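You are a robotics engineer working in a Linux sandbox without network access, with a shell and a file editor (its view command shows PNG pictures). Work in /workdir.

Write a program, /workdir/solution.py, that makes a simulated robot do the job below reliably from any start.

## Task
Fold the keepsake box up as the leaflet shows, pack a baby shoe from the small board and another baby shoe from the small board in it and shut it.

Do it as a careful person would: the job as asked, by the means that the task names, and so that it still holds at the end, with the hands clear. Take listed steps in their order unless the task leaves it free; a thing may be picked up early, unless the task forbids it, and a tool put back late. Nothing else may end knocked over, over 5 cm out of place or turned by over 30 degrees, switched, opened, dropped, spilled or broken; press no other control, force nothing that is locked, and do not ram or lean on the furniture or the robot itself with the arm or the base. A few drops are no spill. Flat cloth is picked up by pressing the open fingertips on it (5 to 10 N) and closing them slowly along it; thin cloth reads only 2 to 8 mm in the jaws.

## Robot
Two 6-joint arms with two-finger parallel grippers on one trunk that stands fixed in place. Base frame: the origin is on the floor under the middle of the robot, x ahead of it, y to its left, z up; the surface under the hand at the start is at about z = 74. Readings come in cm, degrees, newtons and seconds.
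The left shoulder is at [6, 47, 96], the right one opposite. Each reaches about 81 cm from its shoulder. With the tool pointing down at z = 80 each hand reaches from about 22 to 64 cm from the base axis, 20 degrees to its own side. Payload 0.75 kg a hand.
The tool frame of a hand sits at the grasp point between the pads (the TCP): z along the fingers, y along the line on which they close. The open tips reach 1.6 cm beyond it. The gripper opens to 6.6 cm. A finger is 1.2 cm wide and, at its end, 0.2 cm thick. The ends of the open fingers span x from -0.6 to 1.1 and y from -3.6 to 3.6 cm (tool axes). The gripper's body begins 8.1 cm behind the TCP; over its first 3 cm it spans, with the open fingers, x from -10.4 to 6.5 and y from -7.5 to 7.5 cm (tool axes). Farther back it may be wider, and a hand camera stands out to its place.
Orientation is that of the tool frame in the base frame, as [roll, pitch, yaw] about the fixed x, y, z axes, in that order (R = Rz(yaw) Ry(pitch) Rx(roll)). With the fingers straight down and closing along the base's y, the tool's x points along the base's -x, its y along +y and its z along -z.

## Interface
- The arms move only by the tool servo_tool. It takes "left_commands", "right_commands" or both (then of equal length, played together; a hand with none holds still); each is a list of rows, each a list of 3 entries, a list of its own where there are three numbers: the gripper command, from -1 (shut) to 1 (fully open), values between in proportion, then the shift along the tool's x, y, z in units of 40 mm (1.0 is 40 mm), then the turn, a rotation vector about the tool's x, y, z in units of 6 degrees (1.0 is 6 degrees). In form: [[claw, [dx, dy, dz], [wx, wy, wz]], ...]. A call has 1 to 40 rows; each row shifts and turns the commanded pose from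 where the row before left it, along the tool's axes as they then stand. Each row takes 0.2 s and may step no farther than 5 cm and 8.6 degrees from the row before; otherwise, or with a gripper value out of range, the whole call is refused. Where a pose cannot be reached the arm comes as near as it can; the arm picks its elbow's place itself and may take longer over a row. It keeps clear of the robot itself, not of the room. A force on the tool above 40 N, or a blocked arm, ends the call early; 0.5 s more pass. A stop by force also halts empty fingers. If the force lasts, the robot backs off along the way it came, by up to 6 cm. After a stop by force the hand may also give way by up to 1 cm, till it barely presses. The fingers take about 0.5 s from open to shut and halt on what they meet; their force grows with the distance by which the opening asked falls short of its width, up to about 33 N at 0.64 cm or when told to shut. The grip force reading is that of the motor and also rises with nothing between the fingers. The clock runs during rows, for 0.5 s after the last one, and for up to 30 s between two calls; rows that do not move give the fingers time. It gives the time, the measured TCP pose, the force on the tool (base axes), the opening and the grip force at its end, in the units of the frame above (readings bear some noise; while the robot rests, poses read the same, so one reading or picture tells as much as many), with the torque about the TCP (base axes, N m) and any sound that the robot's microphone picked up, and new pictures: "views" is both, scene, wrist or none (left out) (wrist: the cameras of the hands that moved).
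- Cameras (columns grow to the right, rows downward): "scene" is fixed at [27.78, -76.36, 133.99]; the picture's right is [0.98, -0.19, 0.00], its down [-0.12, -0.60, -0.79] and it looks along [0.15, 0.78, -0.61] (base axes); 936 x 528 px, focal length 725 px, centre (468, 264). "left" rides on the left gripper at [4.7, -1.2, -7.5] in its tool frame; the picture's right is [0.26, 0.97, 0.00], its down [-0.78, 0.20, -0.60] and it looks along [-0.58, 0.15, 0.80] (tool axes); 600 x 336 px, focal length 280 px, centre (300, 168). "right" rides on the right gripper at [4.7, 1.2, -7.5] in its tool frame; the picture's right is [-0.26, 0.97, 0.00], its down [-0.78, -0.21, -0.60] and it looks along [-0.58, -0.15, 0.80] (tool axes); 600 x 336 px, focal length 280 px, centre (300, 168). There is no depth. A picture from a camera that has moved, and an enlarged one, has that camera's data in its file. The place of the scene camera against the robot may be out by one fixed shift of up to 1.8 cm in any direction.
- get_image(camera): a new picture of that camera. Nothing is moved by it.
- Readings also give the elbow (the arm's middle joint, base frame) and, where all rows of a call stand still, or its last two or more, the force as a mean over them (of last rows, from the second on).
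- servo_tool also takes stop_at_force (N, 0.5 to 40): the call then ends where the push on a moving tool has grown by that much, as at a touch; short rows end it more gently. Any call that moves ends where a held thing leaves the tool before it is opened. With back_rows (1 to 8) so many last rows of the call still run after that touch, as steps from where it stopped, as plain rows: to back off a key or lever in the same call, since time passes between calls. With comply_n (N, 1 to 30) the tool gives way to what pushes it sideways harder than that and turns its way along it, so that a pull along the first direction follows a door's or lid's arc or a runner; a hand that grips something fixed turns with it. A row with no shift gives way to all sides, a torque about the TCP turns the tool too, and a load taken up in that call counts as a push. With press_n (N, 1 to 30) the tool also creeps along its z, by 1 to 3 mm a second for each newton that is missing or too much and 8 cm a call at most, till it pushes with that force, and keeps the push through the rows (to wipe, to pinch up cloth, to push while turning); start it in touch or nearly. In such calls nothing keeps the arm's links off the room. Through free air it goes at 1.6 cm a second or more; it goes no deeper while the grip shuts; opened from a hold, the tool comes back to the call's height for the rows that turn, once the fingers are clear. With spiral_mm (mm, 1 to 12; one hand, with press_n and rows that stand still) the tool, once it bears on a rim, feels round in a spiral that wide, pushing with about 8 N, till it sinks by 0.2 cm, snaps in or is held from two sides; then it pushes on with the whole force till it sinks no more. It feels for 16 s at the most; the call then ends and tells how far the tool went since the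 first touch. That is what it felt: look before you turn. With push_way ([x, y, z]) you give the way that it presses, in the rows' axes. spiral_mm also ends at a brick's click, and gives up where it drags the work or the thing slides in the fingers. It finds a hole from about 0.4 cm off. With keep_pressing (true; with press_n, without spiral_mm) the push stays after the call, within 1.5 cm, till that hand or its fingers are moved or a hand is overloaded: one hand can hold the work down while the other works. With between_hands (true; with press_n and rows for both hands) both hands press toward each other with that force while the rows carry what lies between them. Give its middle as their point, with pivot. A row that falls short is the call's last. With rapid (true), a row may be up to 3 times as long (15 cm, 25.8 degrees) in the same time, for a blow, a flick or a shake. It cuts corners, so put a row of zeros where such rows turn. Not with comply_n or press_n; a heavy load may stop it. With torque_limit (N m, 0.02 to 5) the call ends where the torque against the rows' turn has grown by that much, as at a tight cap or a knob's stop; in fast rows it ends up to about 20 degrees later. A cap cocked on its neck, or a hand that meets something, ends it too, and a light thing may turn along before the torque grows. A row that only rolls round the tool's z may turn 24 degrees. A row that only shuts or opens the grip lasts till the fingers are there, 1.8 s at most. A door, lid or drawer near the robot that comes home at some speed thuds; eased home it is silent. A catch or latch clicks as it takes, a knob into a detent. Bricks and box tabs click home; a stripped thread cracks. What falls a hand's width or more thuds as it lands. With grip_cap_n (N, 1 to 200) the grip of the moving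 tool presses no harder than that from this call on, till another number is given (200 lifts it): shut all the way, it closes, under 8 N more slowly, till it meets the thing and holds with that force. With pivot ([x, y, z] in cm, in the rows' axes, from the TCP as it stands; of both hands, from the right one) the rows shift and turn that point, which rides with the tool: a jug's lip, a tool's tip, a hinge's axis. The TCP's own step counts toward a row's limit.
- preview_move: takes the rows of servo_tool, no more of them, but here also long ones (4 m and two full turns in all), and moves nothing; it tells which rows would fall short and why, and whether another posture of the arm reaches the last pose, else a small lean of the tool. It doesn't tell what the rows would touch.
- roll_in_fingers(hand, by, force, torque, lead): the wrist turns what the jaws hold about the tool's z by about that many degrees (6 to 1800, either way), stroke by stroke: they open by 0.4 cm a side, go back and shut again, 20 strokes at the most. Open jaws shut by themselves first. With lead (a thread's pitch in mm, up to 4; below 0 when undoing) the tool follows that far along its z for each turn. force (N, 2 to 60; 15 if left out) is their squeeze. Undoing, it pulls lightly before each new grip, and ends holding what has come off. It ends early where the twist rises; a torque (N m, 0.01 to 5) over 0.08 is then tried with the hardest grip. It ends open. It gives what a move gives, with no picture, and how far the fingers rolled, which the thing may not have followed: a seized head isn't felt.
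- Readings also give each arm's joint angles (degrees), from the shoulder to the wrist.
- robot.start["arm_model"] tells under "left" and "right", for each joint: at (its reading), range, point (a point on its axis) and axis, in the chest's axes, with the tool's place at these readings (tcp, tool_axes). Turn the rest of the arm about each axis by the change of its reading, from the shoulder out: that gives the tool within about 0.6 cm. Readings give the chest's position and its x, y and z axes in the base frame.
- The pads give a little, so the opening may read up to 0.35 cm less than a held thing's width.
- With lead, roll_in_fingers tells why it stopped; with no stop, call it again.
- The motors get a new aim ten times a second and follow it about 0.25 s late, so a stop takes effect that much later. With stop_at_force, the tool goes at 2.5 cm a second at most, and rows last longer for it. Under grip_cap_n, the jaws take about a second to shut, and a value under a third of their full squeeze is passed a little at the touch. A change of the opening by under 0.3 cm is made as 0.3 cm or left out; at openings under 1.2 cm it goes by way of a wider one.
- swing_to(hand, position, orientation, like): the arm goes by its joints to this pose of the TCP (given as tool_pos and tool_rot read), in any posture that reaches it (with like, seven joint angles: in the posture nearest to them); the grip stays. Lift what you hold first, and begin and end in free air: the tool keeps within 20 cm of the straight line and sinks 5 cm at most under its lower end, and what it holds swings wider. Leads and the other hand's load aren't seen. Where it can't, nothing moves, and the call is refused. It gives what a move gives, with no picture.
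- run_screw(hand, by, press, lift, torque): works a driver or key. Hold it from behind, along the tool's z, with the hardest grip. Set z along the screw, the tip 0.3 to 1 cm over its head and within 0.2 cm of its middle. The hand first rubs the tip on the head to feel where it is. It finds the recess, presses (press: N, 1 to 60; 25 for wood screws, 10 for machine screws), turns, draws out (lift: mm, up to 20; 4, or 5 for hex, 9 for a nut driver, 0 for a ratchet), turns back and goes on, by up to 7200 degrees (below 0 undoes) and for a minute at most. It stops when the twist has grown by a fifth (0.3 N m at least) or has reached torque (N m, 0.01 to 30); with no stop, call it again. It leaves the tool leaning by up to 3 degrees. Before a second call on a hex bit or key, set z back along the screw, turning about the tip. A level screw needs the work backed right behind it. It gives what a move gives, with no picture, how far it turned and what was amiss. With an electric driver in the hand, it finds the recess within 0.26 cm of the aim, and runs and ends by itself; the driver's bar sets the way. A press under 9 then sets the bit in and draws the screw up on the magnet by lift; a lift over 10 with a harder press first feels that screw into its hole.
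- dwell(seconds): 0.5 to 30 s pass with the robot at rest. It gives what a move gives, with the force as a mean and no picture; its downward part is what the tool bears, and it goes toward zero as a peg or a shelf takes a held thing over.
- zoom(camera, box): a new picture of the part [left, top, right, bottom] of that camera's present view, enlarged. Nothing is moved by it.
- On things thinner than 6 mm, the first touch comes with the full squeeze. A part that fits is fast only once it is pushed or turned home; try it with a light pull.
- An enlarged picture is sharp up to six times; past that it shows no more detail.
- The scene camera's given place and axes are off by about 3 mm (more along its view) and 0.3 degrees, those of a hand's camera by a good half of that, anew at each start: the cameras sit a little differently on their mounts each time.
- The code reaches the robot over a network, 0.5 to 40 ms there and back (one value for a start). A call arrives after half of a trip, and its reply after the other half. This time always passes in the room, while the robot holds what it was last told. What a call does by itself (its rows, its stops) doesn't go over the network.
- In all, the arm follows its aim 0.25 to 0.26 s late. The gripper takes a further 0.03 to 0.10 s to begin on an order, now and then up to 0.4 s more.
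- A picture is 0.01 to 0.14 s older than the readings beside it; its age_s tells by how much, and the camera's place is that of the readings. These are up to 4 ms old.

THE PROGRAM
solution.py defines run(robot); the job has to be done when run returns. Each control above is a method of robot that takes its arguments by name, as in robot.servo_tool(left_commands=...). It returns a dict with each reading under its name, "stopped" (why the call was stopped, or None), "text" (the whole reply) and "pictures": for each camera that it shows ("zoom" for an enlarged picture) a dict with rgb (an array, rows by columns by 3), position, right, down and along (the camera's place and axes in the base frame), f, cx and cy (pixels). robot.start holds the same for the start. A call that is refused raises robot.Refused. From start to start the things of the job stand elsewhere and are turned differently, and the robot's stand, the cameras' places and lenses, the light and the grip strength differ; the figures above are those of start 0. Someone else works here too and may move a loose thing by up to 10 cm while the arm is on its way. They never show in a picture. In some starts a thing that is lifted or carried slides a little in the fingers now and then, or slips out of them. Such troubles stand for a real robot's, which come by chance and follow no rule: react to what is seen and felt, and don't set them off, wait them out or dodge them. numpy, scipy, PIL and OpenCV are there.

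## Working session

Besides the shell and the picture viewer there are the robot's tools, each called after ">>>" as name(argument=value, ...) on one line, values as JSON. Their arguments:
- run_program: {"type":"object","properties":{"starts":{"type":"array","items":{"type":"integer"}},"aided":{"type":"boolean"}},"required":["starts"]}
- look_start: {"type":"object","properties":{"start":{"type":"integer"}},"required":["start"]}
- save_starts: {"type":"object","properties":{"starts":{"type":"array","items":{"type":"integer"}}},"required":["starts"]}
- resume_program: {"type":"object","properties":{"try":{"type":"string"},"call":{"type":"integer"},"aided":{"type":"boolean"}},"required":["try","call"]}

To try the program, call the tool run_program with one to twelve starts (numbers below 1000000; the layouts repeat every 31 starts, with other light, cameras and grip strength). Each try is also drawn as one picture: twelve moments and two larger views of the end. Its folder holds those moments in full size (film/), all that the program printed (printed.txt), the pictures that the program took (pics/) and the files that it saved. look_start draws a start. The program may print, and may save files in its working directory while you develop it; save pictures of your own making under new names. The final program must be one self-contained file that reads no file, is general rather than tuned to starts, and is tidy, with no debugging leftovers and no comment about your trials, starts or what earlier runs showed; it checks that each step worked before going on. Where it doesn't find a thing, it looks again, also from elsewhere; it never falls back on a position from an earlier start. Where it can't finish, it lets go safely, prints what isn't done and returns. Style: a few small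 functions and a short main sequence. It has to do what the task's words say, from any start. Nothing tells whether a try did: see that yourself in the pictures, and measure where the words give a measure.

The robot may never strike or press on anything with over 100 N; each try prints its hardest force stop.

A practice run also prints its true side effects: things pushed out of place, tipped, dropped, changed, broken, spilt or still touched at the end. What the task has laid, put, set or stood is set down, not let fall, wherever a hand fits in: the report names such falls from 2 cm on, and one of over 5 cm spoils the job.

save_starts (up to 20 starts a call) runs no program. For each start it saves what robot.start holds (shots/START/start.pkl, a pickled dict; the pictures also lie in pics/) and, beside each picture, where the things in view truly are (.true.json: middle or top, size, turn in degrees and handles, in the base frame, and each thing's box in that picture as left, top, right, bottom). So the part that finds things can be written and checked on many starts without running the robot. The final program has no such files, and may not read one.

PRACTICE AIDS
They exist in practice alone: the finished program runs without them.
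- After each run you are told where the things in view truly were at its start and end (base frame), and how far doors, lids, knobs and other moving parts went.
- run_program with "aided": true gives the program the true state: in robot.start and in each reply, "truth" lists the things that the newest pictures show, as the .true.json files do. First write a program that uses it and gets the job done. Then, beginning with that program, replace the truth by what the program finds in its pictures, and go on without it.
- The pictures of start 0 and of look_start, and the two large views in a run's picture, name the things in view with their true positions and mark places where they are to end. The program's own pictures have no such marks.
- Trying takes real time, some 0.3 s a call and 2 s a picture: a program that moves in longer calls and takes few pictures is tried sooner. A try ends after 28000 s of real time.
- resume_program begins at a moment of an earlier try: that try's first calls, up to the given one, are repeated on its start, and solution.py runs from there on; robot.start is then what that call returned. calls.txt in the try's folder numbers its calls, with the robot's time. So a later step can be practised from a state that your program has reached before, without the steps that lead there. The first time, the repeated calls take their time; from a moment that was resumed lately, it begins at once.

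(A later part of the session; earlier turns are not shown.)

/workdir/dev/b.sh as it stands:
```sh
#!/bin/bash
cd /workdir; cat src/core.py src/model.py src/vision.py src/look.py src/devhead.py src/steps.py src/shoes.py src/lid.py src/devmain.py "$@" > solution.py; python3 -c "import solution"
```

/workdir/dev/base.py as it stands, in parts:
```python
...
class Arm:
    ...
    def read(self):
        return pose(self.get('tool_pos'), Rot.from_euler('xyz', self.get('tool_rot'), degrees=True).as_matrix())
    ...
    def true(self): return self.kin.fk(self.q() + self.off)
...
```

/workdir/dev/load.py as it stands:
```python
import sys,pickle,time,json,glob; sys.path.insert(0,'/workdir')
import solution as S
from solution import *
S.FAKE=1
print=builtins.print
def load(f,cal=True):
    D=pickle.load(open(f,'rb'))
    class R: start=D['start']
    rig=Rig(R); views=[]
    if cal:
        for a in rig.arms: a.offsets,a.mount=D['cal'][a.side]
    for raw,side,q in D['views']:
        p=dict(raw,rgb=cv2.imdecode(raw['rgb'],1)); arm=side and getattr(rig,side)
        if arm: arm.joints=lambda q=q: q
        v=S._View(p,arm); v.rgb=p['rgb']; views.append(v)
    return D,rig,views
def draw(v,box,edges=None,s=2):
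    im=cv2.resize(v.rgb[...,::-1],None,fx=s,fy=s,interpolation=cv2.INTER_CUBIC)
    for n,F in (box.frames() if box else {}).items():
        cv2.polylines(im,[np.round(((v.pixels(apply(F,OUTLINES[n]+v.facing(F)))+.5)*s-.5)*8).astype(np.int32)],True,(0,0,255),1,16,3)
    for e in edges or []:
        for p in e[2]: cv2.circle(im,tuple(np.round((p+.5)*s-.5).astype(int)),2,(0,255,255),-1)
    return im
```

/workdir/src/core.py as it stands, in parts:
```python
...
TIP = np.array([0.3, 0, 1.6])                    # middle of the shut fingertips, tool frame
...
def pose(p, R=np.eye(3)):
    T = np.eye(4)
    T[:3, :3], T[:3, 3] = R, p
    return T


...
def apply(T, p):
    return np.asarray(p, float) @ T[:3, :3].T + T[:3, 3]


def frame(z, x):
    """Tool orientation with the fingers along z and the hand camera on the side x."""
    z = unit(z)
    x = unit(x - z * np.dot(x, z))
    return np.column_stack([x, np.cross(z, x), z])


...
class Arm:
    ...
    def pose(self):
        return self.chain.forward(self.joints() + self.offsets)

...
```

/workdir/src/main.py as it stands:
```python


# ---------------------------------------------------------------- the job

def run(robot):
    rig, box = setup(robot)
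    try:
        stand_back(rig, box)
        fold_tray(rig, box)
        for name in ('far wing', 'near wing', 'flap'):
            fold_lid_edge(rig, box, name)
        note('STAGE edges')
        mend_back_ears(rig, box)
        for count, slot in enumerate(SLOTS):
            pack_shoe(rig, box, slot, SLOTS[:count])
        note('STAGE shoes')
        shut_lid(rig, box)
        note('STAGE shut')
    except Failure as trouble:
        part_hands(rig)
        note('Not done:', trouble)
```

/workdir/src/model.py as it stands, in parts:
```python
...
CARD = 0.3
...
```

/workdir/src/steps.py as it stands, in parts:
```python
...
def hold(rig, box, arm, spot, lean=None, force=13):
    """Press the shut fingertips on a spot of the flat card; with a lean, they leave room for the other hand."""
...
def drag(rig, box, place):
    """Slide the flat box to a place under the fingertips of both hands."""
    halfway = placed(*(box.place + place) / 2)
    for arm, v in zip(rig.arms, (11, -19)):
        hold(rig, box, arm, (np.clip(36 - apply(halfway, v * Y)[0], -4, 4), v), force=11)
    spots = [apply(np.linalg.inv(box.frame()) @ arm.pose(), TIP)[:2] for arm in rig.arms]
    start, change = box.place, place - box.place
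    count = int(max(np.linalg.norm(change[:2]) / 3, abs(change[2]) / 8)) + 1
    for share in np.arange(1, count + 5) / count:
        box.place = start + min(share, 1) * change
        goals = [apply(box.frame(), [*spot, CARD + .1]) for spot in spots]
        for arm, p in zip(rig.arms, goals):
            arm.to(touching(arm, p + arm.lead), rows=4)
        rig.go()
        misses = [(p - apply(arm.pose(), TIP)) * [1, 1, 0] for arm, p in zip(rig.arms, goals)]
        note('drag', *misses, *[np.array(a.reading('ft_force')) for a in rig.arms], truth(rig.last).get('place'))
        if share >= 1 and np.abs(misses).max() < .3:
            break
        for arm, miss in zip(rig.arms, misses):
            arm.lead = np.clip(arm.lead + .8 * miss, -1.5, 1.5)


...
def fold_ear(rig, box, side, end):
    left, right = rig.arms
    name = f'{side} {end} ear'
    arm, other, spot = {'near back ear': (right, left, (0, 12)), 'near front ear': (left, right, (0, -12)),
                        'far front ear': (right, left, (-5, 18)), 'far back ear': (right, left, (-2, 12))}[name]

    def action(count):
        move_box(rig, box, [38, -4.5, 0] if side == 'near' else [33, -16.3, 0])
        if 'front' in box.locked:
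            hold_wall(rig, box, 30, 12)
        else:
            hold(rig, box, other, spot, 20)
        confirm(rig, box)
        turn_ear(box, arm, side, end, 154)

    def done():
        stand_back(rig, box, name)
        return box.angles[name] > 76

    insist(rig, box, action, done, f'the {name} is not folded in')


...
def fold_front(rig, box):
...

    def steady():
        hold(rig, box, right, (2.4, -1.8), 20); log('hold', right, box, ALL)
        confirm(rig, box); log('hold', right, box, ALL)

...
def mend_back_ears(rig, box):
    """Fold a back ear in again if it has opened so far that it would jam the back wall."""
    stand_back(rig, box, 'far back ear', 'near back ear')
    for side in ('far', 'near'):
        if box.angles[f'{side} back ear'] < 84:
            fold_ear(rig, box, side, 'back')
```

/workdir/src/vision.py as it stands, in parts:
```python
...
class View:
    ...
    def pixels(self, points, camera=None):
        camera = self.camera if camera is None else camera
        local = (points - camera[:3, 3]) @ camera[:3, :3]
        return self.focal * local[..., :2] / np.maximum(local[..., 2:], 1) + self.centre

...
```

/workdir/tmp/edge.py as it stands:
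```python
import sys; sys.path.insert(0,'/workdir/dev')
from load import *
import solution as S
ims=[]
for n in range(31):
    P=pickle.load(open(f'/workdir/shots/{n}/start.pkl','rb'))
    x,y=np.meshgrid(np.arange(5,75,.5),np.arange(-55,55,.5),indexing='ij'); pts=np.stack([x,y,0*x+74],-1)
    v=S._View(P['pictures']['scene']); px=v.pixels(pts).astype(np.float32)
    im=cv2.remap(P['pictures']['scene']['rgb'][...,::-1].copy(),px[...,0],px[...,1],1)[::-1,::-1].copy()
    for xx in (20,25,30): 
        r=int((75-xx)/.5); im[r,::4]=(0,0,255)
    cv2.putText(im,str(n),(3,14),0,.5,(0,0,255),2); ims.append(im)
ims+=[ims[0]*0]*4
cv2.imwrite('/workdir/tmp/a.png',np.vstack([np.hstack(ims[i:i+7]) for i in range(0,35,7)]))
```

```bash
cd /workdir; grep -A42 "#544 LOST" runs/077_start2/log.txt | cut -c1-200; echo; grep -B6 -A6 "STOP 34" runs/077_start3/log.txt | cut -c1-200; echo;  grep -B10 -A16 "#646 TROUBLE" runs/077_start3/log.txt | cut -c1-200;  echo;  grep -B10 -A16 "#661 TROUBLE" runs/077_start19/log.txt | cut -c1-200
```

```text
#544 LOST 1.4 13 19 11 ahead0.11 g1.51 [ -7.7 -23.    1.1] F[-5.1 -3.  -4.1] w6.6 nwg=11 [32.5, 6.0, 24.0]
#544 TROUBLE the finger slipped off the near wing
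#551 look stand_back [146, 155] [31.5  6.2 25.6] moved [-1.   0.9  4.7] err [ 0.4 -0.5 -0.4] near wing:0>7(8) !far back ear:94(83)
#551 carry left 8.15 31.53 [31.5  6.2 25.6] [32.5  5.4 21. ]
#555 look approach [49, 148] [31.4  6.3 25.6] moved [-0.1  0.1  0. ] err [ 0.3 -0.4 -0.4] !far back ear:94(83)
#563 look stand_back [192, 161] [32.4  5.3 20.7] moved [-0.1 -0.1 -0.3] err [ 0.3 -0.4 -1.3] !far back ear:94(83)
#567 look approach [31, 107] [32.2  5.2 21. ] moved [-0.2 -0.1  0.3] err [ 0.1 -0.5 -1. ] !far back ear:94(83)
#570 look action [115] [32.4  5.3 21. ] moved [ 0.2  0.1 -0. ] err [ 0.3 -0.3 -1. ] !far back ear:94(83)
STOP 572 stopped in row 3 (right hand): the force on the tool passed its limit at 46 N (the readings are from after the stop); the commanded pose is now the me
#572 TROUBLE a move was stopped: stopped in row 3 (right hand): the force on the tool passed its limit at 46 N (the readings are from after the stop); the commanded pose is now the measured one
#579 look stand_back [177, 160] [32.8  5.1 20.5] moved [ 0.4 -0.1 -0.5] err [ 0.6 -0.4 -1.5] near wing:2>7(8) !far back ear:94(83)
#583 look approach [33, 101] [32.3  5.1 21. ] moved [-0.4 -0.1  0.5] err [ 0.1 -0.4 -1. ] !far back ear:94(83)
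#586 look action [112] [32.5  5.2 21. ] moved [ 0.1  0.1 -0. ] err [ 0.3 -0.3 -1. ] !far back ear:94(83)
STOP 588 stopped in row 3 (right hand): the force on the tool passed its limit at 48 N (the readings are from after the stop); the commanded pose is now the me
#588 TROUBLE a move was stopped: stopped in row 3 (right hand): the force on the tool passed its limit at 48 N (the readings are from after the stop); the commanded pose is now the measured one
#595 look stand_back [194, 150] [32.6  4.8 19.9] moved [ 0.2 -0.3 -1.1] err [ 0.5 -0.5 -1.1] near wing:2>7(8) !far back ear:94(83)
#599 look approach [29, 97] [32.2  4.8 20.2] moved [-0.4  0.   0.3] err [ 0.1 -0.5 -0.8] !far back ear:94(83)
#602 look action [113] [32.4  4.9 20.3] moved [0.1 0.1 0.1] err [ 0.3 -0.3 -0.7] !far back ear:94(83)
#605 walked g0.00 [ -9.  -22.    1.2] F[-7.  -6.3  8.2] w6.6 nwg=8 [32.1, 5.2, 21.0]
#627 peak160 lead-0.69 miss-0.03 [ -1.1 -23.9   2.2] F[-2.8 -1.4  1.2] w6.6 nwg=157 [32.1, 5.2, 21.0]
#633 look stand_back [167, 161] [32.6  5.  19.9] moved [ 0.4  0.2 -0.4] err [ 0.6 -0.3 -1.1] near wing:96>101(93) !far back ear:94(83)
#633 carry left 8.15 33.84 [32.6  5.  19.9] [32.   6.5  8. ]
#637 look approach [50, 168] [32.2  5.  20.4] moved [-0.4 -0.   0.5] err [ 0.2 -0.3 -0.6] !far back ear:94(83)
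#644 look stand_back [109, 157] [31.9  6.2  8.6] moved [-0.1 -0.3  0.6] err [ 0.3 -0.4 -0.4] !far back ear:94(83)
#648 look approach [40, 116] [31.8  6.2  8.5] moved [-0.1  0.  -0.1] err [ 0.2 -0.4 -0.5] !far back ear:94(83)
#651 look action [115] [32.   6.4  8.6] moved [0.2 0.2 0.1] err [ 0.3 -0.2 -0.4] !far back ear:94(83)
#652 down [ -0.1 -31.4   0.3] F[-0.3 -1.2  5.9] w6.6  [31.7, 6.6, 9.0]
#653 push [ -0.  -30.5   0.3] F[ 1.9 -8.6 10.5] w6.6  [31.7, 6.6, 9.0]
#673 walked g0.21 [ -0.6 -30.1   1.2] F[-1.4 -7.8 -0.1] w6.6 flap=12 [31.6, 6.7, 10.0]
#688 peak95 lead-0.08 miss-0.02 [ -0.8 -27.    4.5] F[ 0.5 -2.5 -2.5] w3.93 flap=92 [31.6, 6.7, 10.0]
#694 look stand_back [172, 147] [31.9  6.5  8.9] moved [-0.1  0.1  0.4] err [ 0.3 -0.3 -1.1] flap:53>53(53) !far back ear:94(83)
#694 STAGE edges
#698 look stand_back [147, 161] [31.9  6.4  8.8] moved [ 0.  -0.1 -0.1] err [ 0.3 -0.4 -1.2] far back ear:94>86(83) near back ear:88>90(90)
#701 shoes [41.5 37. ] 59 | [36.8 24.4] 63 | true [(41.3, 37.8, 76.2, 68.0, 0), (36.5, 24.7, 76.2, 73.0, 0)]
#704 shoes [36.9 24.1] 70 | true [(41.3, 37.8, 76.2, 68.0, 0), (36.5, 24.7, 76.2, 73.0, 0)]
#707 shoes [36.9 24.1] 71 | true [(41.3, 37.8, 76.2, 68.0, 0), (36.5, 24.7, 76.2, 73.0, 0)]
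#709 floor [ 7.7 16.6  0.5] F[-0.4  1.4 17.7] w5.54  [31.6, 6.8, 10.0]
#710 around [ 7.6 16.6  1. ] F[-0.3  0.5 -1.3] w5.51  [31.6, 6.8, 10.0]
#711 grip [ 7.7 16.4  1.1] F[-0.3  0.2  0.8] w3.93  [31.6, 6.8, 10.0]
#711 [ 0.1 -0.3  0.1] 31.8
#712 carried [ 7.5 16.7  8.3] F[-0.2  0.6 -1.1] w3.93  [31.6, 6.8, 10.0]
#712 [-0.2 -0.  -0.2] [(36.2, 24.9, 83.4, 72.0, 0), (41.3, 37.8, 76.2, 68.0, 0)]
#713 carried [-0.2 -3.2  7.9] F[-3.6  3.2 -0.2] w3.93  [31.6, 6.8, 10.0]

#20 calibrated 946 0.98 [33.3  6.2  1. ] [-0.6  0.2 -0.3  2.2 -1.1 -0.7] [-1.5 -0.  -0.4  4.  -0.3  1. ]
#24 look stand_back [133, 228] [33.3  6.2  1. ] moved [ 0.1 -0.  -0. ] err [ 0.6 -0.2  0. ]
#28 look approach [32, 229] [33.3  6.3  1. ] moved [-0.   0.1  0. ] err [ 0.6 -0.1  0. ]
#32 drag [-0.4 -1.   0. ] [ 0.5 -0.3  0. ] [-4.2  9.3 17.7] [0.6 4.5 4.8] [33.2, 4.9, 0.0]
#33 drag [-0.8 -0.8  0. ] [ 0.2 -0.1  0. ] [-2.1 10.  18.2] [1.4 3.4 5.8] [33.8, 2.3, -1.0]
STOP 34 stopped in row 4 (left hand): the force on the tool passed its limit at 40 N (the readings are from after the stop); the commanded pose is now the mea
#34 TROUBLE a move was stopped: stopped in row 4 (left hand): the force on the tool passed its limit at 40 N (the readings are from after the stop); the commanded pose is now the measured one
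#40 look stand_back [157, 222] [34.4 -0.3 -0.3] moved [ 0.3  1.1 -0.8] err [ 0.5 -0.2 -0.3] far wall:0>0(0)
#44 look approach [32, 223] [34.4 -0.1 -0.4] moved [ 0.   0.1 -0.1] err [ 0.5 -0.  -0.4]
#48 drag [-0.6 -1.1  0. ] [ 0.5 -0.2  0. ] [-4.   9.4 17.7] [0.6 3.8 4. ] [34.4, -1.9, -2.0]
#49 drag [-1.1 -0.7  0. ] [0.1 0.1 0. ] [-2.3 11.8 19.2] [0.4 1.4 3.8] [35.0, -5.0, -2.0]
#50 drag [-0.9 -0.3  0. ] [-0.1  0.  -0. ] [-0.3 12.6 19.6] [0.5 0.9 5. ] [35.2, -8.1, -1.0]

#628 look stand_back [135, 239] [32.2  6.5  7.2] moved [-0.2 -0.5  0.6] err [ 0.7 -0.3  0.2]
#631 shoes [53.  28.2] 16 | [32.7  3.7] 7 | true [(32.2, 4.0, 76.1, 7.0, 0), (50.8, 30.1, 76.2, -10.0, 0)]
#634 shoes [50.7 29.6] -12 | true [(32.2, 4.0, 76.1, 7.0, 0), (50.8, 30.1, 76.2, -10.0, 0)]
#637 shoes [51.3 29.7] -11 | true [(32.2, 4.0, 76.1, 7.0, 0), (50.8, 30.1, 76.2, -10.0, 0)]
#640 shoes [51.4 29.7] -10 | true [(32.2, 4.0, 76.1, 7.0, 0), (50.8, 30.1, 76.2, -10.0, 0)]
#642 floor [22.  20.6  0.4] F[ 0.5 -0.5  6. ] w5.5  [31.5, 6.8, 7.0]
#643 around [22.2 20.7  1.1] F[ 0.3  0.3 -2.7] w5.5  [31.5, 6.8, 7.0]
#644 grip [22.2 20.7  1.2] F[ 0.   1.3 -1. ] w3.63  [31.5, 6.8, 7.0]
#644 [0.3 0.1 0.3] 21.6
STOP 645 stopped in row 6 (left hand): the held thing left the tool; the commanded pose is now the measured one
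#646 TROUBLE the shoe is not in the jaws
#650 look stand_back [139, 250] [32.1  6.5  7.1] moved [-0.  -0.  -0.1] err [ 0.6 -0.3  0.1]
#653 shoes [49.9 29.7] -2 | true [(32.2, 4.0, 76.1, 7.0, 0), (50.0, 30.3, 76.2, -5.0, 0)]
#656 shoes [50.6 29.9] -5 | true [(32.2, 4.0, 76.1, 7.0, 0), (50.0, 30.3, 76.2, -5.0, 0)]
#659 shoes [50.6 29.9] -5 | true [(32.2, 4.0, 76.1, 7.0, 0), (50.0, 30.3, 76.2, -5.0, 0)]
#661 floor [21.3 21.   0.4] F[ 0.5 -1.8  6.7] w5.45  [31.5, 6.8, 7.0]
#662 around [21.3 20.9  1. ] F[ 0.1 -0.3 -1.9] w5.45  [31.5, 6.8, 7.0]
#663 grip [21.5 20.9  1.1] F[ 1.  -0.4  0.5] w3.66  [31.5, 6.8, 7.0]
#663 [0.2 0.  0.2] 21.3
#664 carried [21.2 21.   8.3] F[-0.3 -0.3 -1.4] w3.66  [31.5, 6.8, 7.0]
#664 [-0.   0.  -0.1] [(32.2, 4.0, 76.1, 7.0, 0), (49.8, 30.5, 83.4, -5.0, 0)]
#665 carried [0.1 2.4 7.9] F[-1.6  3.5 -0.4] w3.66  [31.5, 6.8, 7.0]
#665 [ 0.   0.4 -0.3] [(32.2, 4.0, 76.1, 7.0, 0), (31.1, 9.3, 83.2, 7.0, 1)]
#667 look put_shoe [198] [32.4  7.   6.8] moved [ 0.2  0.5 -0.2] err [ 0.9  0.2 -0.2]
#668 carried [0.3 2.3 7.7] F[ 1.7 -2.7 -1.4] w3.66  [31.5, 6.8, 7.0]
#668 [ 0.2  0.3 -0.2] [(32.2, 4.0, 76.1, 7.0, 0), (31.5, 9.7, 83.0, 7.0, 1)]
#669 carried [0.4 2.3 1.7] F[ 0.3 -0.5  0.1] w3.66  [31.5, 6.8, 7.0]

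#643 look stand_back [136, 183] [32.1  6.3  8.4] moved [-0.  -0.3  0. ] err [ 0.1 -0.4 -0.6]
#646 shoes [54.  30.7] 30 | [32.8  2.9] 7 | true [(33.2, 3.3, 76.1, 11.0, 0), (53.6, 32.5, 76.2, 10.0, 0)]
#649 shoes [53. 32.] 8 | true [(33.2, 3.3, 76.1, 11.0, 0), (53.6, 32.5, 76.2, 10.0, 0)]
#652 shoes [53.4 32.1] 7 | true [(33.2, 3.3, 76.1, 11.0, 0), (53.6, 32.5, 76.2, 10.0, 0)]
#655 shoes [53.5 32.2] 6 | true [(33.2, 3.3, 76.1, 11.0, 0), (53.6, 32.5, 76.2, 10.0, 0)]
#657 floor [25.  22.4  0.6] F[-2.4  0.1 12.3] w5.49  [32.0, 6.7, 9.0]
#658 around [25.2 22.3  1.3] F[ 0.6 -0.4 -2.1] w5.49  [32.0, 6.7, 9.0]
#659 grip [25.3 22.3  1.5] F[ 0.4 -0.2  0.1] w3.69  [32.0, 6.7, 9.0]
#659 [ 0.3 -0.1  0.3] 32.8
STOP 660 stopped in row 6 (left hand): the held thing left the tool; the commanded pose is now the measured one
#661 TROUBLE the shoe is not in the jaws
#665 look stand_back [139, 175] [32.1  6.3  8.4] moved [ 0. -0. -0.] err [ 0.1 -0.4 -0.6]
#668 shoes [53.3 31.4] 17 | true [(33.2, 3.3, 76.1, 11.0, 0), (54.6, 32.4, 76.2, 16.0, 0)]
#671 shoes [54.4 32.1] 13 | true [(33.2, 3.3, 76.1, 11.0, 0), (54.6, 32.4, 76.2, 16.0, 0)]
#674 shoes [54.5 32.1] 13 | true [(33.2, 3.3, 76.1, 11.0, 0), (54.6, 32.4, 76.2, 16.0, 0)]
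#676 floor [26.  22.1  0.6] F[-0.7 -0.1 13.3] w5.46  [32.0, 6.7, 9.0]
#677 around [26.1 22.   1.1] F[ 0.  -0.2 -1.3] w5.49  [32.0, 6.7, 9.0]
#678 grip [26.2 21.9  1.4] F[0.9 0.6 0.3] w3.72  [32.0, 6.7, 9.0]
#678 [ 0.2 -0.4  0.2] 32.7
#679 carried [25.9 21.9  8.7] F[ 0.1 -0.7 -1.9] w3.72  [32.0, 6.7, 9.0]
#679 [-0.1 -0.4  0. ] [(33.2, 3.3, 76.1, 11.0, 0), (54.5, 31.8, 83.6, 14.0, 0)]
#680 carried [0.2 1.9 8.3] F[-2.   1.9  1.9] w3.72  [32.0, 6.7, 9.0]
#680 [ 0.2 -0.  -0.3] [(33.2, 3.3, 76.1, 11.0, 0), (32.1, 8.3, 83.3, 10.0, 1)]
#682 look put_shoe [136] [32.1  6.5  8.3] moved [ 0.   0.3 -0.1] err [ 0.1 -0.2 -0.7]
#683 carried [0.3 1.8 8.1] F[ 0.5 -2.1  0.2] w3.72  [32.0, 6.7, 9.0]
#683 [ 0.4 -0.1 -0.1] [(33.2, 3.3, 76.1, 11.0, 0), (32.3, 8.5, 83.2, 10.0, 1)]
#684 carried [0.5 2.2 1.9] F[ 0.  -0.3  1.8] w3.72  [32.0, 6.7, 9.0]
```

```bash
cd /workdir; for d in runs/077* runs/074*; do echo "$d $(grep -A100 'STAGE shoes' $d/log.txt | grep -E ' (hold|behind|push|lowered) \[' | head -4 | sed -e 's/#[0-9]* //' -e 's/ fw=[0-9]*//' -e 's/ nw=[0-9]*//' -e 's/flap=[0-9]* //' -e 's/ w[0-9.]* / /' | sed -n '3p;4p' | cut -c1-110| tr '\n' '|')"; done | cut -c6-260
```

```text
077_start1 hold [-0.5  7.3  6.1] F[ 0.5 -1.4 10.7] fbe=89 nbe=90 back=23 [34.8, 5.7, 2.0]|behind [ -0.2 -24.9   9.7] F[-1.7 -1.9  1.1] lid=28 nwg=89 fwg=102 fbe=89 [34.8, 5.7, 2.0]|
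077_start11 push [ 0.  -6.7  8.6] F[0.2 0.  2.2] lid=46 back=90 fbe=90 nbe=90 fwg=95 nwg=92 [34.4, -4.3, 0.0]|lowered [-0.2 -5.8  5.9] F[0.4 0.5 2.7] back=90 lid=64 nbe=90 fbe=90 fwg=95 nwg=92 [34.4, -3.7, 0.0]|
077_start13 push [ 0.1 -6.6  8.8] F[0.6 0.1 3.4] lid=42 back=90 fbe=90 nbe=90 fwg=101 nwg=91 [35.1, -5.0, -1.0]|lowered [ 0.1 -5.8  6.1] F[ 0.  -0.1  3.2] back=90 lid=60 fbe=90 nbe=90 fwg=101 nwg=91 [35.1, -4.8, -1.0]|
077_start17 push [ 0.1 -6.6  8.9] F[-0.1 -0.1  1.9] lid=43 back=90 fbe=90 nbe=90 fwg=99 nwg=92 [34.4, -4.3, 0.0]|lowered [ 0.1 -6.   6.3] F[ 0.2 -0.3  2.1] back=90 lid=60 fbe=90 nbe=90 fwg=99 nwg=92 [34.4, -4.1, 0.0]|
077_start18 push [ 0.1 -6.7  8.9] F[ 1.7 -0.4  2.4] lid=41 back=90 fbe=90 nbe=90 fwg=98 nwg=92 [34.1, -4.8, 0.0]|lowered [-0.1 -5.8  6.1] F[0.8 0.4 3. ] back=90 lid=62 fbe=90 nbe=90 fwg=98 nwg=92 [34.1, -4.7, 0.0]|
077_start19 push [ 0.3 -6.7  9. ] F[1.6 0.6 2.5] lid=41 back=90 fbe=90 fwg=101 nbe=90 nwg=92 [35.1, -4.2, 0.0]|lowered [ 0.2 -5.7  6.3] F[ 0.2 -0.5  2.5] back=90 lid=59 fbe=90 nbe=90 fwg=101 nwg=92 [35.2, -3.7, 0.0]|
077_start2 push [ 0.  -6.6  8.8] F[ 1.2 -0.3  2.8] lid=45 back=90 fbe=90 nbe=90 fwg=98 nwg=93 [34.9, -4.2, 1.0]|lowered [-0.1 -5.7  6. ] F[-0.2 -0.4  2. ] back=90 lid=64 fbe=90 nbe=90 fwg=98 nwg=93 [34.8, -3.7, 1.0]|
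077_start20 push [ 0.1 -6.8  9.1] F[0.5 0.3 2.5] lid=42 back=90 fbe=90 fwg=102 nbe=90 nwg=92 [35.9, -4.9, 0.0]|lowered [-0.1 -6.   6.5] F[-0.1 -0.1  2.6] back=90 lid=57 fbe=90 nbe=90 fwg=102 nwg=92 [35.9, -4.6, 0.0]|
077_start21 push [ 0.2 -6.8  8.8] F[ 1.4 -0.1  2.8] lid=44 back=90 fbe=90 nbe=90 fwg=100 nwg=91 [35.5, -4.5, -1.0]|lowered [ 0.  -5.9  6.1] F[0.5 0.4 3.7] back=90 lid=63 fbe=90 nbe=90 fwg=100 nwg=91 [35.5, -4.2, -1.0]|
077_start23 push [-0.1 -6.6  8.4] F[-0.8 -0.8  2.9] lid=48 back=90 fbe=90 nbe=90 fwg=99 nwg=92 [34.5, -4.5, -1.0]|lowered [-0.  -5.8  5.9] F[-0.6  0.   3.2] back=90 lid=65 fbe=90 nbe=90 fwg=99 nwg=92 [34.6, -4.0, -1.0]|
077_start3 push [ 0.2 -6.9  8.8] F[ 0. -1.  2.] lid=41 back=90 fbe=90 nbe=90 fwg=98 nwg=91 [34.4, -4.5, 0.0]|lowered [-0.  -5.9  6. ] F[ 0.3 -0.8  3.4] back=90 lid=62 fbe=90 nbe=90 fwg=98 nwg=91 [34.3, -4.3, 0.0]|
077_start9 
074_start0 push [ 0.1 -6.7  8.7] F[ 1.4 -0.4  3.2] lid=44 back=90 fbe=90 nbe=91 fwg=99 nwg=92 [35.0, -4.7, 1.0]|lowered [-0.1 -5.9  6.1] F[-0.4 -0.3  2.5] back=90 lid=63 fbe=90 nbe=91 fwg=99 nwg=92 [35.0, -4.5, 1.0]|
074_start10 push [ 0.1 -6.5  8.8] F[ 1.1 -0.5  3.5] lid=44 back=90 fbe=90 fwg=99 nbe=91 nwg=92 [35.5, -4.7, 1.0]|lowered [ 0.1 -5.8  6.2] F[-0.3 -0.3  2.8] back=90 lid=60 fbe=90 nbe=91 fwg=99 nwg=92 [35.4, -4.3, 1.0]|
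074_start11 
074_start12 push [ 0.  -6.8  8.7] F[ 0.4 -0.4  1.6] lid=43 back=90 fbe=90 nbe=90 fwg=99 nwg=93 [34.8, -5.2, 0.0]|lowered [-0.1 -6.   6.1] F[ 0.1 -1.4  3. ] back=90 lid=61 fbe=90 nbe=90 fwg=99 nwg=93 [34.8, -5.1, 0.0]|
074_start14 push [ 0.2 -6.9  8.9] F[-0.4 -0.1  4.1] lid=41 back=90 fbe=90 fwg=99 nbe=90 nwg=91 [35.1, -4.9, -1.0]|lowered [-0.  -5.8  6.2] F[-0.4  0.2  3. ] back=90 lid=59 fbe=90 nbe=90 fwg=99 nwg=91 [35.1, -4.6, -1.0]|
074_start15 push [ 0.1 -6.9  8.7] F[ 0.5 -0.2  3.8] lid=44 back=90 fbe=90 nbe=90 fwg=98 nwg=92 [35.4, -4.5, -1.0]|lowered [ 0.1 -5.9  6. ] F[-0.4 -0.3  2.5] back=90 lid=63 fbe=90 nbe=90 fwg=98 nwg=92 [35.5, -4.1, -1.0]|
074_start16 push [ 0.2 -6.7  8.7] F[-0.6 -0.3  2.6] lid=45 back=90 fbe=90 nbe=90 fwg=98 nwg=92 [34.8, -4.5, 0.0]|lowered [ 0.3 -5.9  6.1] F[0.8 0.  2.6] back=90 lid=63 fbe=90 nbe=90 fwg=98 nwg=92 [34.8, -4.1, 0.0]|
074_start4 
074_start5 push [ 0.1 -6.8  8.7] F[ 1.  -0.4  2.7] lid=45 back=90 fbe=90 nbe=90 fwg=97 nwg=93 [34.5, -5.0, 0.0]|lowered [ 0.  -5.9  6.1] F[-0.3 -1.   3.3] back=90 lid=64 fbe=90 nbe=90 fwg=97 nwg=93 [34.5, -4.6, 0.0]|
074_start6 push [ 0.3 -6.7  8.7] F[1.1 0.9 3.3] lid=44 back=90 fbe=90 nbe=90 fwg=98 nwg=93 [34.5, -4.3, 0.0]|lowered [ 0.2 -5.9  6. ] F[-0.6 -1.6  4. ] back=90 lid=64 fbe=90 nbe=90 fwg=98 nwg=93 [34.4, -4.2, 0.0]|
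074_start7 push [-0.  -7.   8.4] F[ 1.5 -0.5  3.4] lid=40 back=90 fbe=90 nbe=90 fwg=96 nwg=92 [34.8, -4.5, 1.0]|lowered [-0.1 -6.1  5.8] F[-0.2  0.1  2.5] back=90 fbe=90 nbe=90 lid=60 fwg=96 nwg=92 [34.9, -4.2, 1.0]|
074_start8 push [-0.  -6.7  8.8] F[ 1.8 -0.1  2.3] lid=45 back=90 fbe=90 nbe=90 fwg=99 nwg=93 [34.6, -5.1, -1.0]|lowered [ 0. -6.  6.] F[ 0.5 -0.1  3.1] back=90 lid=65 fbe=90 nbe=90 fwg=99 nwg=93 [34.7, -4.9, -1.0]|
```

```bash
cd /workdir; for d in runs/077* runs/074*; do echo "$d $(grep -A100 'STAGE shoes' $d/log.txt | grep -E ' hold \[' | head -1 | grep -oE '(fbe|nbe)=[0-9]*' | tr '\n' ' ') $(grep -A1 'STAGE edges' $d/log.txt | tail -1 | grep -oE '(far|near) back ear:[-0-9>()]*' | tr '\n' ' ') n=$(grep -A100 'STAGE edges' $d/log.txt | grep -c peak154)"; done | cut -c6-260; grep -E "fbe=|far back ear" runs/077_start1/log.txt | grep -oE "^#[0-9]+ [a-z0-9]+( [a-z_]+)?|fbe=[-0-9]+|far back ear:[-0-9>()]+" | tr '\n' ' ' | cut -c1-3000
```

```text
077_start1 nbe=90 fbe=82  far back ear:92>84(82) near back ear:86>96(90)  n=0
077_start11 nbe=89 fbe=89  far back ear:92>90(89) near back ear:84>90(89)  n=0
077_start13 nbe=90 fbe=87  far back ear:94>90(87) near back ear:94>92(90)  n=0
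077_start17 nbe=90 fbe=87  far back ear:94>90(87) near back ear:94>90(90)  n=0
077_start18 nbe=90 fbe=85  far back ear:92>88(85) near back ear:86>90(90)  n=0
077_start19 fbe=89 nbe=90  far back ear:92>92(89) near back ear:88>92(90)  n=0
077_start2 nbe=90 fbe=83  far back ear:94>86(83) near back ear:88>90(90)  n=0
077_start20 fbe=90 nbe=90  far back ear:94>92(90) near back ear:94>90(90)  n=0
077_start21 nbe=90 fbe=89  far back ear:92>96(89) near back ear:88>90(90)  n=0
077_start23 fbe=90 nbe=90  far back ear:86>92(90) near back ear:88>90(90)  n=0
077_start3 fbe=90 nbe=90  far back ear:94>92(90) near back ear:86>92(91)  n=0
077_start9   n=0
074_start0 fbe=90 nbe=91  far back ear:86>92(90) near back ear:88>92(91)  n=0
074_start10 fbe=90 nbe=91  far back ear:94>92(90) near back ear:88>92(91)  n=0
074_start11   n=0
074_start12 nbe=90 fbe=89  far back ear:92>92(89) near back ear:88>90(90)  n=0
074_start14 nbe=90 fbe=90  far back ear:92>92(90) near back ear:88>92(90)  n=0
074_start15 nbe=90 fbe=90  far back ear:86>92(90) near back ear:92>92(90)  n=0
074_start16 nbe=90 fbe=90  far back ear:94>94(90) near back ear:86>92(90)  n=0
074_start4  far back ear:94>92(90) near back ear:86>96(90)  n=0
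074_start5 fbe=89 nbe=90  far back ear:94>92(89) near back ear:88>92(90)  n=0
074_start6 nbe=90 fbe=89  far back ear:92>92(89) near back ear:92>90(90)  n=0
074_start7 nbe=90 fbe=89  far back ear:86>92(89) near back ear:86>92(90)  n=0
074_start8 nbe=90 fbe=90  far back ear:92>92(90) near back ear:86>96(90)  n=0
#276 around fbe=-21 #279 peak154 fbe=152 #280 open fbe=90 #286 look stand_back far back ear:92>92(90) #302 hold fbe=89 #304 hold fbe=89 #349 hold fbe=89 #359 hold fbe=88 #361 hold fbe=88 #362 over fbe=88 #363 roll fbe=88 #364 roll fbe=88 #365 roll fbe=88 #366 roll fbe=88 #367 roll fbe=88 #368 roll fbe=88 #369 roll fbe=88 #370 roll fbe=88 #371 roll fbe=88 #372 roll fbe=88 #373 roll fbe=88 #374 roll fbe=88 #375 roll fbe=88 #376 roll fbe=88 #377 pinch fbe=84 #378 light fbe=83 #379 down fbe=83 #380 down fbe=83 #381 down fbe=83 #382 down fbe=83 #383 open fbe=83 #384 hold fbe=83 #389 look stand_back far back ear:92(83) #393 look approach far back ear:92(83) #400 look stand_back far back ear:92(83) #404 look approach far back ear:92(83) #411 look stand_back far back ear:92(83) #415 look approach far back ear:92(83) #418 look action far back ear:92(83) #468 look stand_back far back ear:92(82) #472 look approach far back ear:92(82) #480 look stand_back far back ear:92(82) #484 look approach far back ear:92(82) #487 look action far back ear:92(82) #537 look stand_back far back ear:92(82) #541 look approach far back ear:92(82) #548 look stand_back far back ear:92(82) #552 look approach far back ear:92(82) #555 look action far back ear:92(82) #598 look stand_back far back ear:92(82) #602 look stand_back far back ear:92>84(82) #693 hold fbe=82 #716 hold fbe=89 #717 behind fbe=89 #718 push fbe=100 #719 left off fbe=113 #720 lowered fbe=89 #733 hold fbe=89 #735 push fbe=100 #736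 left off fbe=111 #737 lowered fbe=89 #750 hold fbe=89 #752 push fbe=91 #753 left off fbe=92 #754 lowered fbe=89 
```

```bash
cd /workdir; grep -l "peak154" runs/07[0-3]*/log.txt; for d in runs/072* runs/073*; do grep -E "peak154|STAGE|hold|open|TROUBLE" $d/log.txt | cut -c1-150 | tail -8; done; cp src/steps.py tmp/steps_bak.py
python3 - <<'EOF'
p='/workdir/src/steps.py'; s=open(p).read()
s=s.replace("'far front ear': (right, left, (-5, 18)), 'far back ear': (right, left, (-2, 12))}","'far front ear': (right, left, (-1.5, 18.3)), 'far back ear': (right, left, (-1, 12))}")
s=s.replace("else [33, -16.3, 0])","else [33.5, -16.5, 0])")
s=s.replace("""    def steady():
        hold(rig, box, right, (2.4, -1.8), 20)""","""    def steady(spot):
        hold(rig, box, right, spot, 20)""")
s=s.replace("""        steady()
        raise_panel""","""        steady((2.4, -1.8))
        raise_panel""").replace("""        steady()
        roll_over""","""        steady((2.4, -.9))
        roll_over""")
s=s.replace("""    spots = [apply(np.linalg.inv(box.frame()) @ arm.pose(), TIP)[:2] for arm in rig.arms]""","""    spots = [apply(np.linalg.inv(box.frame()) @ arm.pose(), TIP) for arm in rig.arms]""")
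s=s.replace("goals = [apply(box.frame(), [*spot, CARD + .1]) for spot in spots]","goals = apply(box.frame(), spots)")
s=s.replace("back ear'] < 84:","back ear'] < 88.5:")
open(p,'w').write(s)
EOF
dev/b.sh src/main.py; sed -i 's/if d\[k\]<1.6: warn(.hands/if d[k]<2.9: warn('"'"'hands/' dev/fake.py; python3 dev/fake.py 0 2>&1 | grep -E '^!!|FAIL|calls' | cut -c1-230 | grep -E "fold_ear|latch|curl"
```

```text
#263 open [4.6 7.8 3.3] F[-2.7 -1.8  1.1] w4.04 ffe=83 fw=81 [32.7, -15.2, -2.0]
#289 open [ 4.3 -7.7  3.7] F[ 2.5  1.6 -1.1] w4.0 fbe=91 fw=84 [33.5, -14.9, 0.0]
#311 hold [ 2.4 -2.2  0.6] F[-1.8 -1.7 20.1] w0.0 fbe=88 fw=84 nbe=91 nw=90 ffe=88 nfe=89 [35.2, -8.2, 1.0]
#313 hold [ 2.3 -2.2  0.6] F[-0.8 -0.9 21. ] w0.0 fbe=88 fw=84 nbe=91 nw=90 ffe=88 nfe=89 [35.2, -8.2, 1.0]
#358 hold [ 2.4 -2.4  0.6] F[-0.6 -2.3 21.2] w0.0 fbe=88 fw=88 nbe=91 nw=90 ffe=88 inner=1 nfe=89 front=50 top=40 [35.3, -8.4, 1.0]
#368 hold [ 2.7 -2.1  0.6] F[ 2.2  4.2 15.6] w0.0 fbe=88 fw=88 nbe=91 nw=90 ffe=88 front=50 nfe=89 top=40 inner=1 [35.4, -8.3, 1.0]
#370 hold [ 2.5 -1.9  0.6] F[ 2.7  3.9 16. ] w0.0 fbe=88 fw=88 nbe=91 nw=90 ffe=88 front=50 nfe=89 top=40 inner=1 [35.4, -8.3, 1.0]
#392 open [-3.9  7.8  1.1] F[-0.1  0.2 -1.7] w4.0 nfe=90 inner=103 front=90 top=76 fbe=88 fw=90 nw=90 nbe=91 ffe=90 [35.5, -8.5, 1.0]
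#393 hold [ 2.6 -2.1  0.7] F[ 0.1  0.6 -0.6] w0.0 fbe=88 top=76 nfe=90 fw=90 inner=103 front=90 nbe=91 nw=90 ffe=90 [35.5, -8.5, 1.0]
!! 122 turn_ear:979<fold_ear:1006 right finger1 0.0 from near wall
!! 123 turn_ear:982<fold_ear:1006 right finger1 0.5 from near wall
!! 131 turn_ear:979<fold_ear:1006 left finger-1 0.0 from near wall
!! 132 turn_ear:982<fold_ear:1006 left finger-1 0.3 from near wall
!! 138 carry:823<move_box:832<fold_ear:1006 right finger-1 0.1 from far front ear
!! 143 turn_ear:973<fold_ear:1006 right phantom 35 q[ 50.  49.  54.  -1.  77. 140.] at [42. -5. 84.]; hands 1.7 L.cam R.finger-1 row34/35
!! 144 turn_ear:975<fold_ear:1006 hands 2.0 L.cam R.rail row1/10
!! 145 turn_ear:979<fold_ear:1006 hands 0.5 L.cam R.cam row10/38; right finger-1 0.0 from far wall
!! 146 turn_ear:982<fold_ear:1006 hands 0.9 L.cam R.rail row11/12
!! 147 turn_ear:984<fold_ear:1006 hands 0.9 L.cam R.rail row0/6
!! 154 turn_ear:979<fold_ear:1006 right finger1 0.0 from far wall
!! 161 carry:823<move_box:832<curl:1058<fold_front:1082 right finger1 0.0 from far back ear
!! 205 raise_panel:924<curl:1060<fold_front:1082 hands 2.8 L.finger-1 R.rail row1/2
!! 206 raise_panel:924<curl:1060<fold_front:1082 hands 2.4 L.finger-1 R.rail row1/2
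!! 207 raise_panel:924<curl:1060<fold_front:1082 hands 2.4 L.finger-1 R.rail row0/2
!! 208 raise_panel:924<curl:1060<fold_front:1082 hands 2.6 L.finger-1 R.rail row0/2
!! 209 raise_panel:924<curl:1060<fold_front:1082 hands 2.7 L.finger-1 R.rail row0/2
!! 210 raise_panel:942<curl:1060<fold_front:1082 hands 1.5 L.finger-1 R.rail row17/24
!! 226 roll_over:1033<latch:1068<fold_front:1083 hands 2.6 L.rail R.rail row1/2
!! 227 roll_over:1033<latch:1068<fold_front:1083 hands 2.3 L.rail R.rail row0/1
!! 228 roll_over:1033<latch:1068<fold_front:1083 hands 2.0 L.rail R.rail row0/1
!! 229 roll_over:1033<latch:1068<fold_front:1083 hands 1.7 L.rail R.rail row0/1
!! 230 roll_over:1037<latch:1068<fold_front:1083 left finger-1 0.1 from near wall; hands 1.5 L.rail R.rail row0/6
!! 231 roll_over:1040<latch:1068<fold_front:1083 hands 2.2 L.rail R.rail row2/3; left finger-1 0.5 from near wall
!! 232 roll_over:1044<latch:1068<fold_front:1083 hands 2.5 L.rail R.rail row1/4
!! 233 roll_over:1044<latch:1068<fold_front:1083 hands 2.5 L.rail R.rail row0/4
!! 234 roll_over:1044<latch:1068<fold_front:1083 hands 2.5 L.rail R.rail row0/4
!! 235 roll_over:1044<latch:1068<fold_front:1083 hands 2.5 L.rail R.rail row0/4
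!! 236 roll_over:1045<latch:1068<fold_front:1083 left finger-1 0.0 from near wall; hands 2.4 L.rail R.rail row2/5
!! 237 roll_over:1047<latch:1068<fold_front:1083 hands 2.5 L.rail R.rail row0/6
```

```bash
cd /workdir; python3 - <<'EOF'
p='/workdir/src/steps.py'; s=open(p).read()
s=s.replace("""    def steady(spot):
        hold(rig, box, right, spot, 20)""","""    def steady(spot, lean):
        hold(rig, box, right, spot, lean)""")
s=s.replace("steady((2.4, -1.8))","steady((2.4, -1.8), 20)").replace("steady((2.4, -.9))","steady((2.4, -.5), 26)")
s=s.replace("hold(rig, box, other, spot, 20)","hold(rig, box, other, spot, 20 if side == 'near' else 29)")
open(p,'w').write(s)
EOF
for v in "-1.5, 18.3|33.5, -16.5" "-2.2, 18.5|34, -17"; do a=${v%|*}; b=${v#*|}; sed -i -E "s/'far front ear': \(right, left, \([^)]*\)\)/'far front ear': (right, left, ($a))/; s/else \[3[0-9.]*, -1[0-9.]*, 0\]\)/else [$b, 0])/" src/steps.py; dev/b.sh src/main.py; echo $v;  python3 dev/fake.py 0 2>&1 | grep -E '^!!|FAIL|calls' | cut -c1-230 | grep -E "fold_ear|latch" | tail -n +5; done
```

```text
-1.5, 18.3|33.5, -16.5
!! 138 carry:823<move_box:832<fold_ear:1006 right finger-1 0.1 from far front ear
!! 142 hold:767<fold_ear:1006 left mount in shoe zone y=17.1 z=78.7
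!! 143 turn_ear:973<fold_ear:1006 right phantom 35 q[ 50.  49.  54.  -1.  77. 140.] at [42. -5. 84.]
!! 145 turn_ear:979<fold_ear:1006 hands 1.2 L.cam R.cam row10/38; right finger-1 0.0 from far wall
!! 146 turn_ear:982<fold_ear:1006 hands 2.4 L.cam R.rail row11/12
!! 147 turn_ear:984<fold_ear:1006 hands 2.4 L.cam R.rail row0/6
!! 148 stand_back:739<fold_ear:1006 left mount in shoe zone y=17.4 z=78.7
!! 154 turn_ear:979<fold_ear:1006 right finger1 0.0 from far wall
!! 228 roll_over:1033<latch:1068<fold_front:1083 hands 2.7 L.rail R.rail row0/1
!! 229 roll_over:1033<latch:1068<fold_front:1083 hands 2.3 L.rail R.rail row0/1
!! 230 roll_over:1037<latch:1068<fold_front:1083 left finger-1 0.1 from near wall; hands 2.2 L.rail R.rail row0/6
!! 231 roll_over:1040<latch:1068<fold_front:1083 left finger-1 0.5 from near wall; hands 2.9 L.rail R.rail row2/3
!! 236 roll_over:1045<latch:1068<fold_front:1083 left finger-1 0.0 from near wall
-2.2, 18.5|34, -17
!! 138 carry:823<move_box:832<fold_ear:1006 right finger-1 0.0 from far front ear
!! 143 turn_ear:973<fold_ear:1006 right phantom 34 q[ 49.  49.  54.  -1.  77. 139.] at [43. -5. 84.]
!! 145 turn_ear:979<fold_ear:1006 hands 1.7 L.cam R.cam row11/38; right finger-1 0.0 from far wall
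!! 146 turn_ear:982<fold_ear:1006 hands 2.5 L.cam R.rail row8/12
!! 147 turn_ear:984<fold_ear:1006 hands 2.5 L.cam R.rail row0/6
!! 148 stand_back:739<fold_ear:1006 left mount in shoe zone y=17.1 z=78.7
!! 154 turn_ear:979<fold_ear:1006 right finger1 0.0 from far wall
!! 228 roll_over:1033<latch:1068<fold_front:1083 hands 2.7 L.rail R.rail row0/1
!! 229 roll_over:1033<latch:1068<fold_front:1083 hands 2.3 L.rail R.rail row0/1
!! 230 roll_over:1037<latch:1068<fold_front:1083 left finger-1 0.1 from near wall; hands 2.2 L.rail R.rail row0/6
!! 231 roll_over:1040<latch:1068<fold_front:1083 left finger-1 0.5 from near wall; hands 2.9 L.rail R.rail row2/3
!! 236 roll_over:1045<latch:1068<fold_front:1083 left finger-1 0.0 from near wall
```

```bash
cd /workdir; python3 - <<'EOF'
import json,glob
for n in range(31):
    o={}
    for f in glob.glob(f'/workdir/shots/{n}/pics/*.true.json'):
        T=json.load(open(f)); T=T if isinstance(T,list) else T.get('things',T)
        for t in T:
            if not t['name'].startswith(('keepsake','baby','small')): o[t['name']]=(t['centre'][:2])
    if o: print(n,o)
EOF
cat > tmp/top.py <<'EOF'
import sys; sys.path.insert(0,'/workdir/dev')
from load import *
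ims=[]
for f in sys.argv[1:]:
    D,rig,views=load(f); v=views[-1]
    x,y=np.meshgrid(np.arange(15,65,.15),np.arange(-70,-20,.15),indexing='ij'); pts=np.stack([x,y,0*x+74],-1)
    px=v.pixels(pts).astype(np.float32); im=cv2.remap(v.rgb[...,::-1].copy(),px[...,0],px[...,1],1)[::-1,::-1].copy()
    for yy in (-45,-50,-55): im[::4,int((-20-yy)/.15)]=(0,0,255)
    cv2.putText(im,f[5:17],(3,14),0,.5,(0,0,255),1); ims.append(im)
cv2.imwrite('/workdir/tmp/a.png',np.hstack(ims))
EOF
for s in 20 13 17 18; do grep -B8 "STAGE ears" runs/077_start$s/log.txt | grep "look" | tail -1 | cut -c1-60; done
```

```text
7 {'red network plug': [41.3, -64.6], 'black power plug': [36.5, -69.3], 'network board': [40.8, -91.0]}
29 {'black power plug': [36.5, -64.3], 'red network plug': [41.3, -59.6], 'network board': [40.8, -86.0], 'wiring chart': [73.7, -86.0]}
#276 look stand_back [162, 184] [ 32.9 -16.5  -1.3] moved [0
#301 look stand_back [207, 176] [ 32.9 -16.6  -0.3] moved [-
#329 look stand_back [232, 189] [ 32.8 -16.2  -0.6] moved [-
#285 look stand_back [182, 179] [ 32.9 -16.4  -0.7] moved [ 
```

```bash
cd /workdir; python3 tmp/top.py runs/077_start20/look0276.pkl runs/077_start13/look0301.pkl runs/077_start17/look0329.pkl runs/077_start18/look0285.pkl
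```

```text
(no output)
```

View /workdir/tmp/a.png

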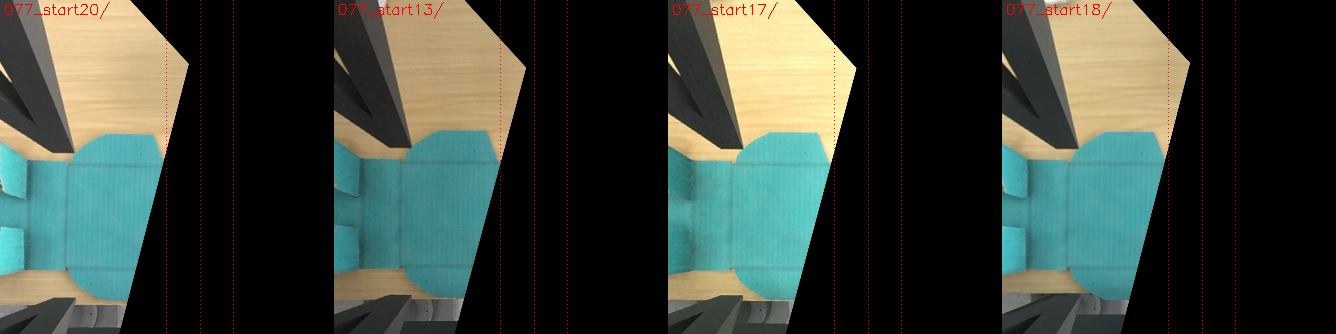

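```bash
cd /workdir; sed -e 's/for n in range(31)/for n in (29,24,7,12,20,10)/; s/np.arange(5,75,.5),np.arange(-55,55,.5)/np.arange(15,65,.2),np.arange(-75,-25,.2)/; s/for xx in (20,25,30): /for yy in (-45,-50,-55,-60): /; s/r=int((75-xx)\/.5); im\[r,::4\]=(0,0,255)/im[::4,int((-25-yy)\/.2)]=(0,0,255)/; s/^ims+=.*//; s/^cv2.imwrite.*/cv2.imwrite("\/workdir\/tmp\/a.png",np.hstack(ims))/' tmp/edge.py > tmp/edge2.py; python3 tmp/edge2.py
```

```text
(no output)
```

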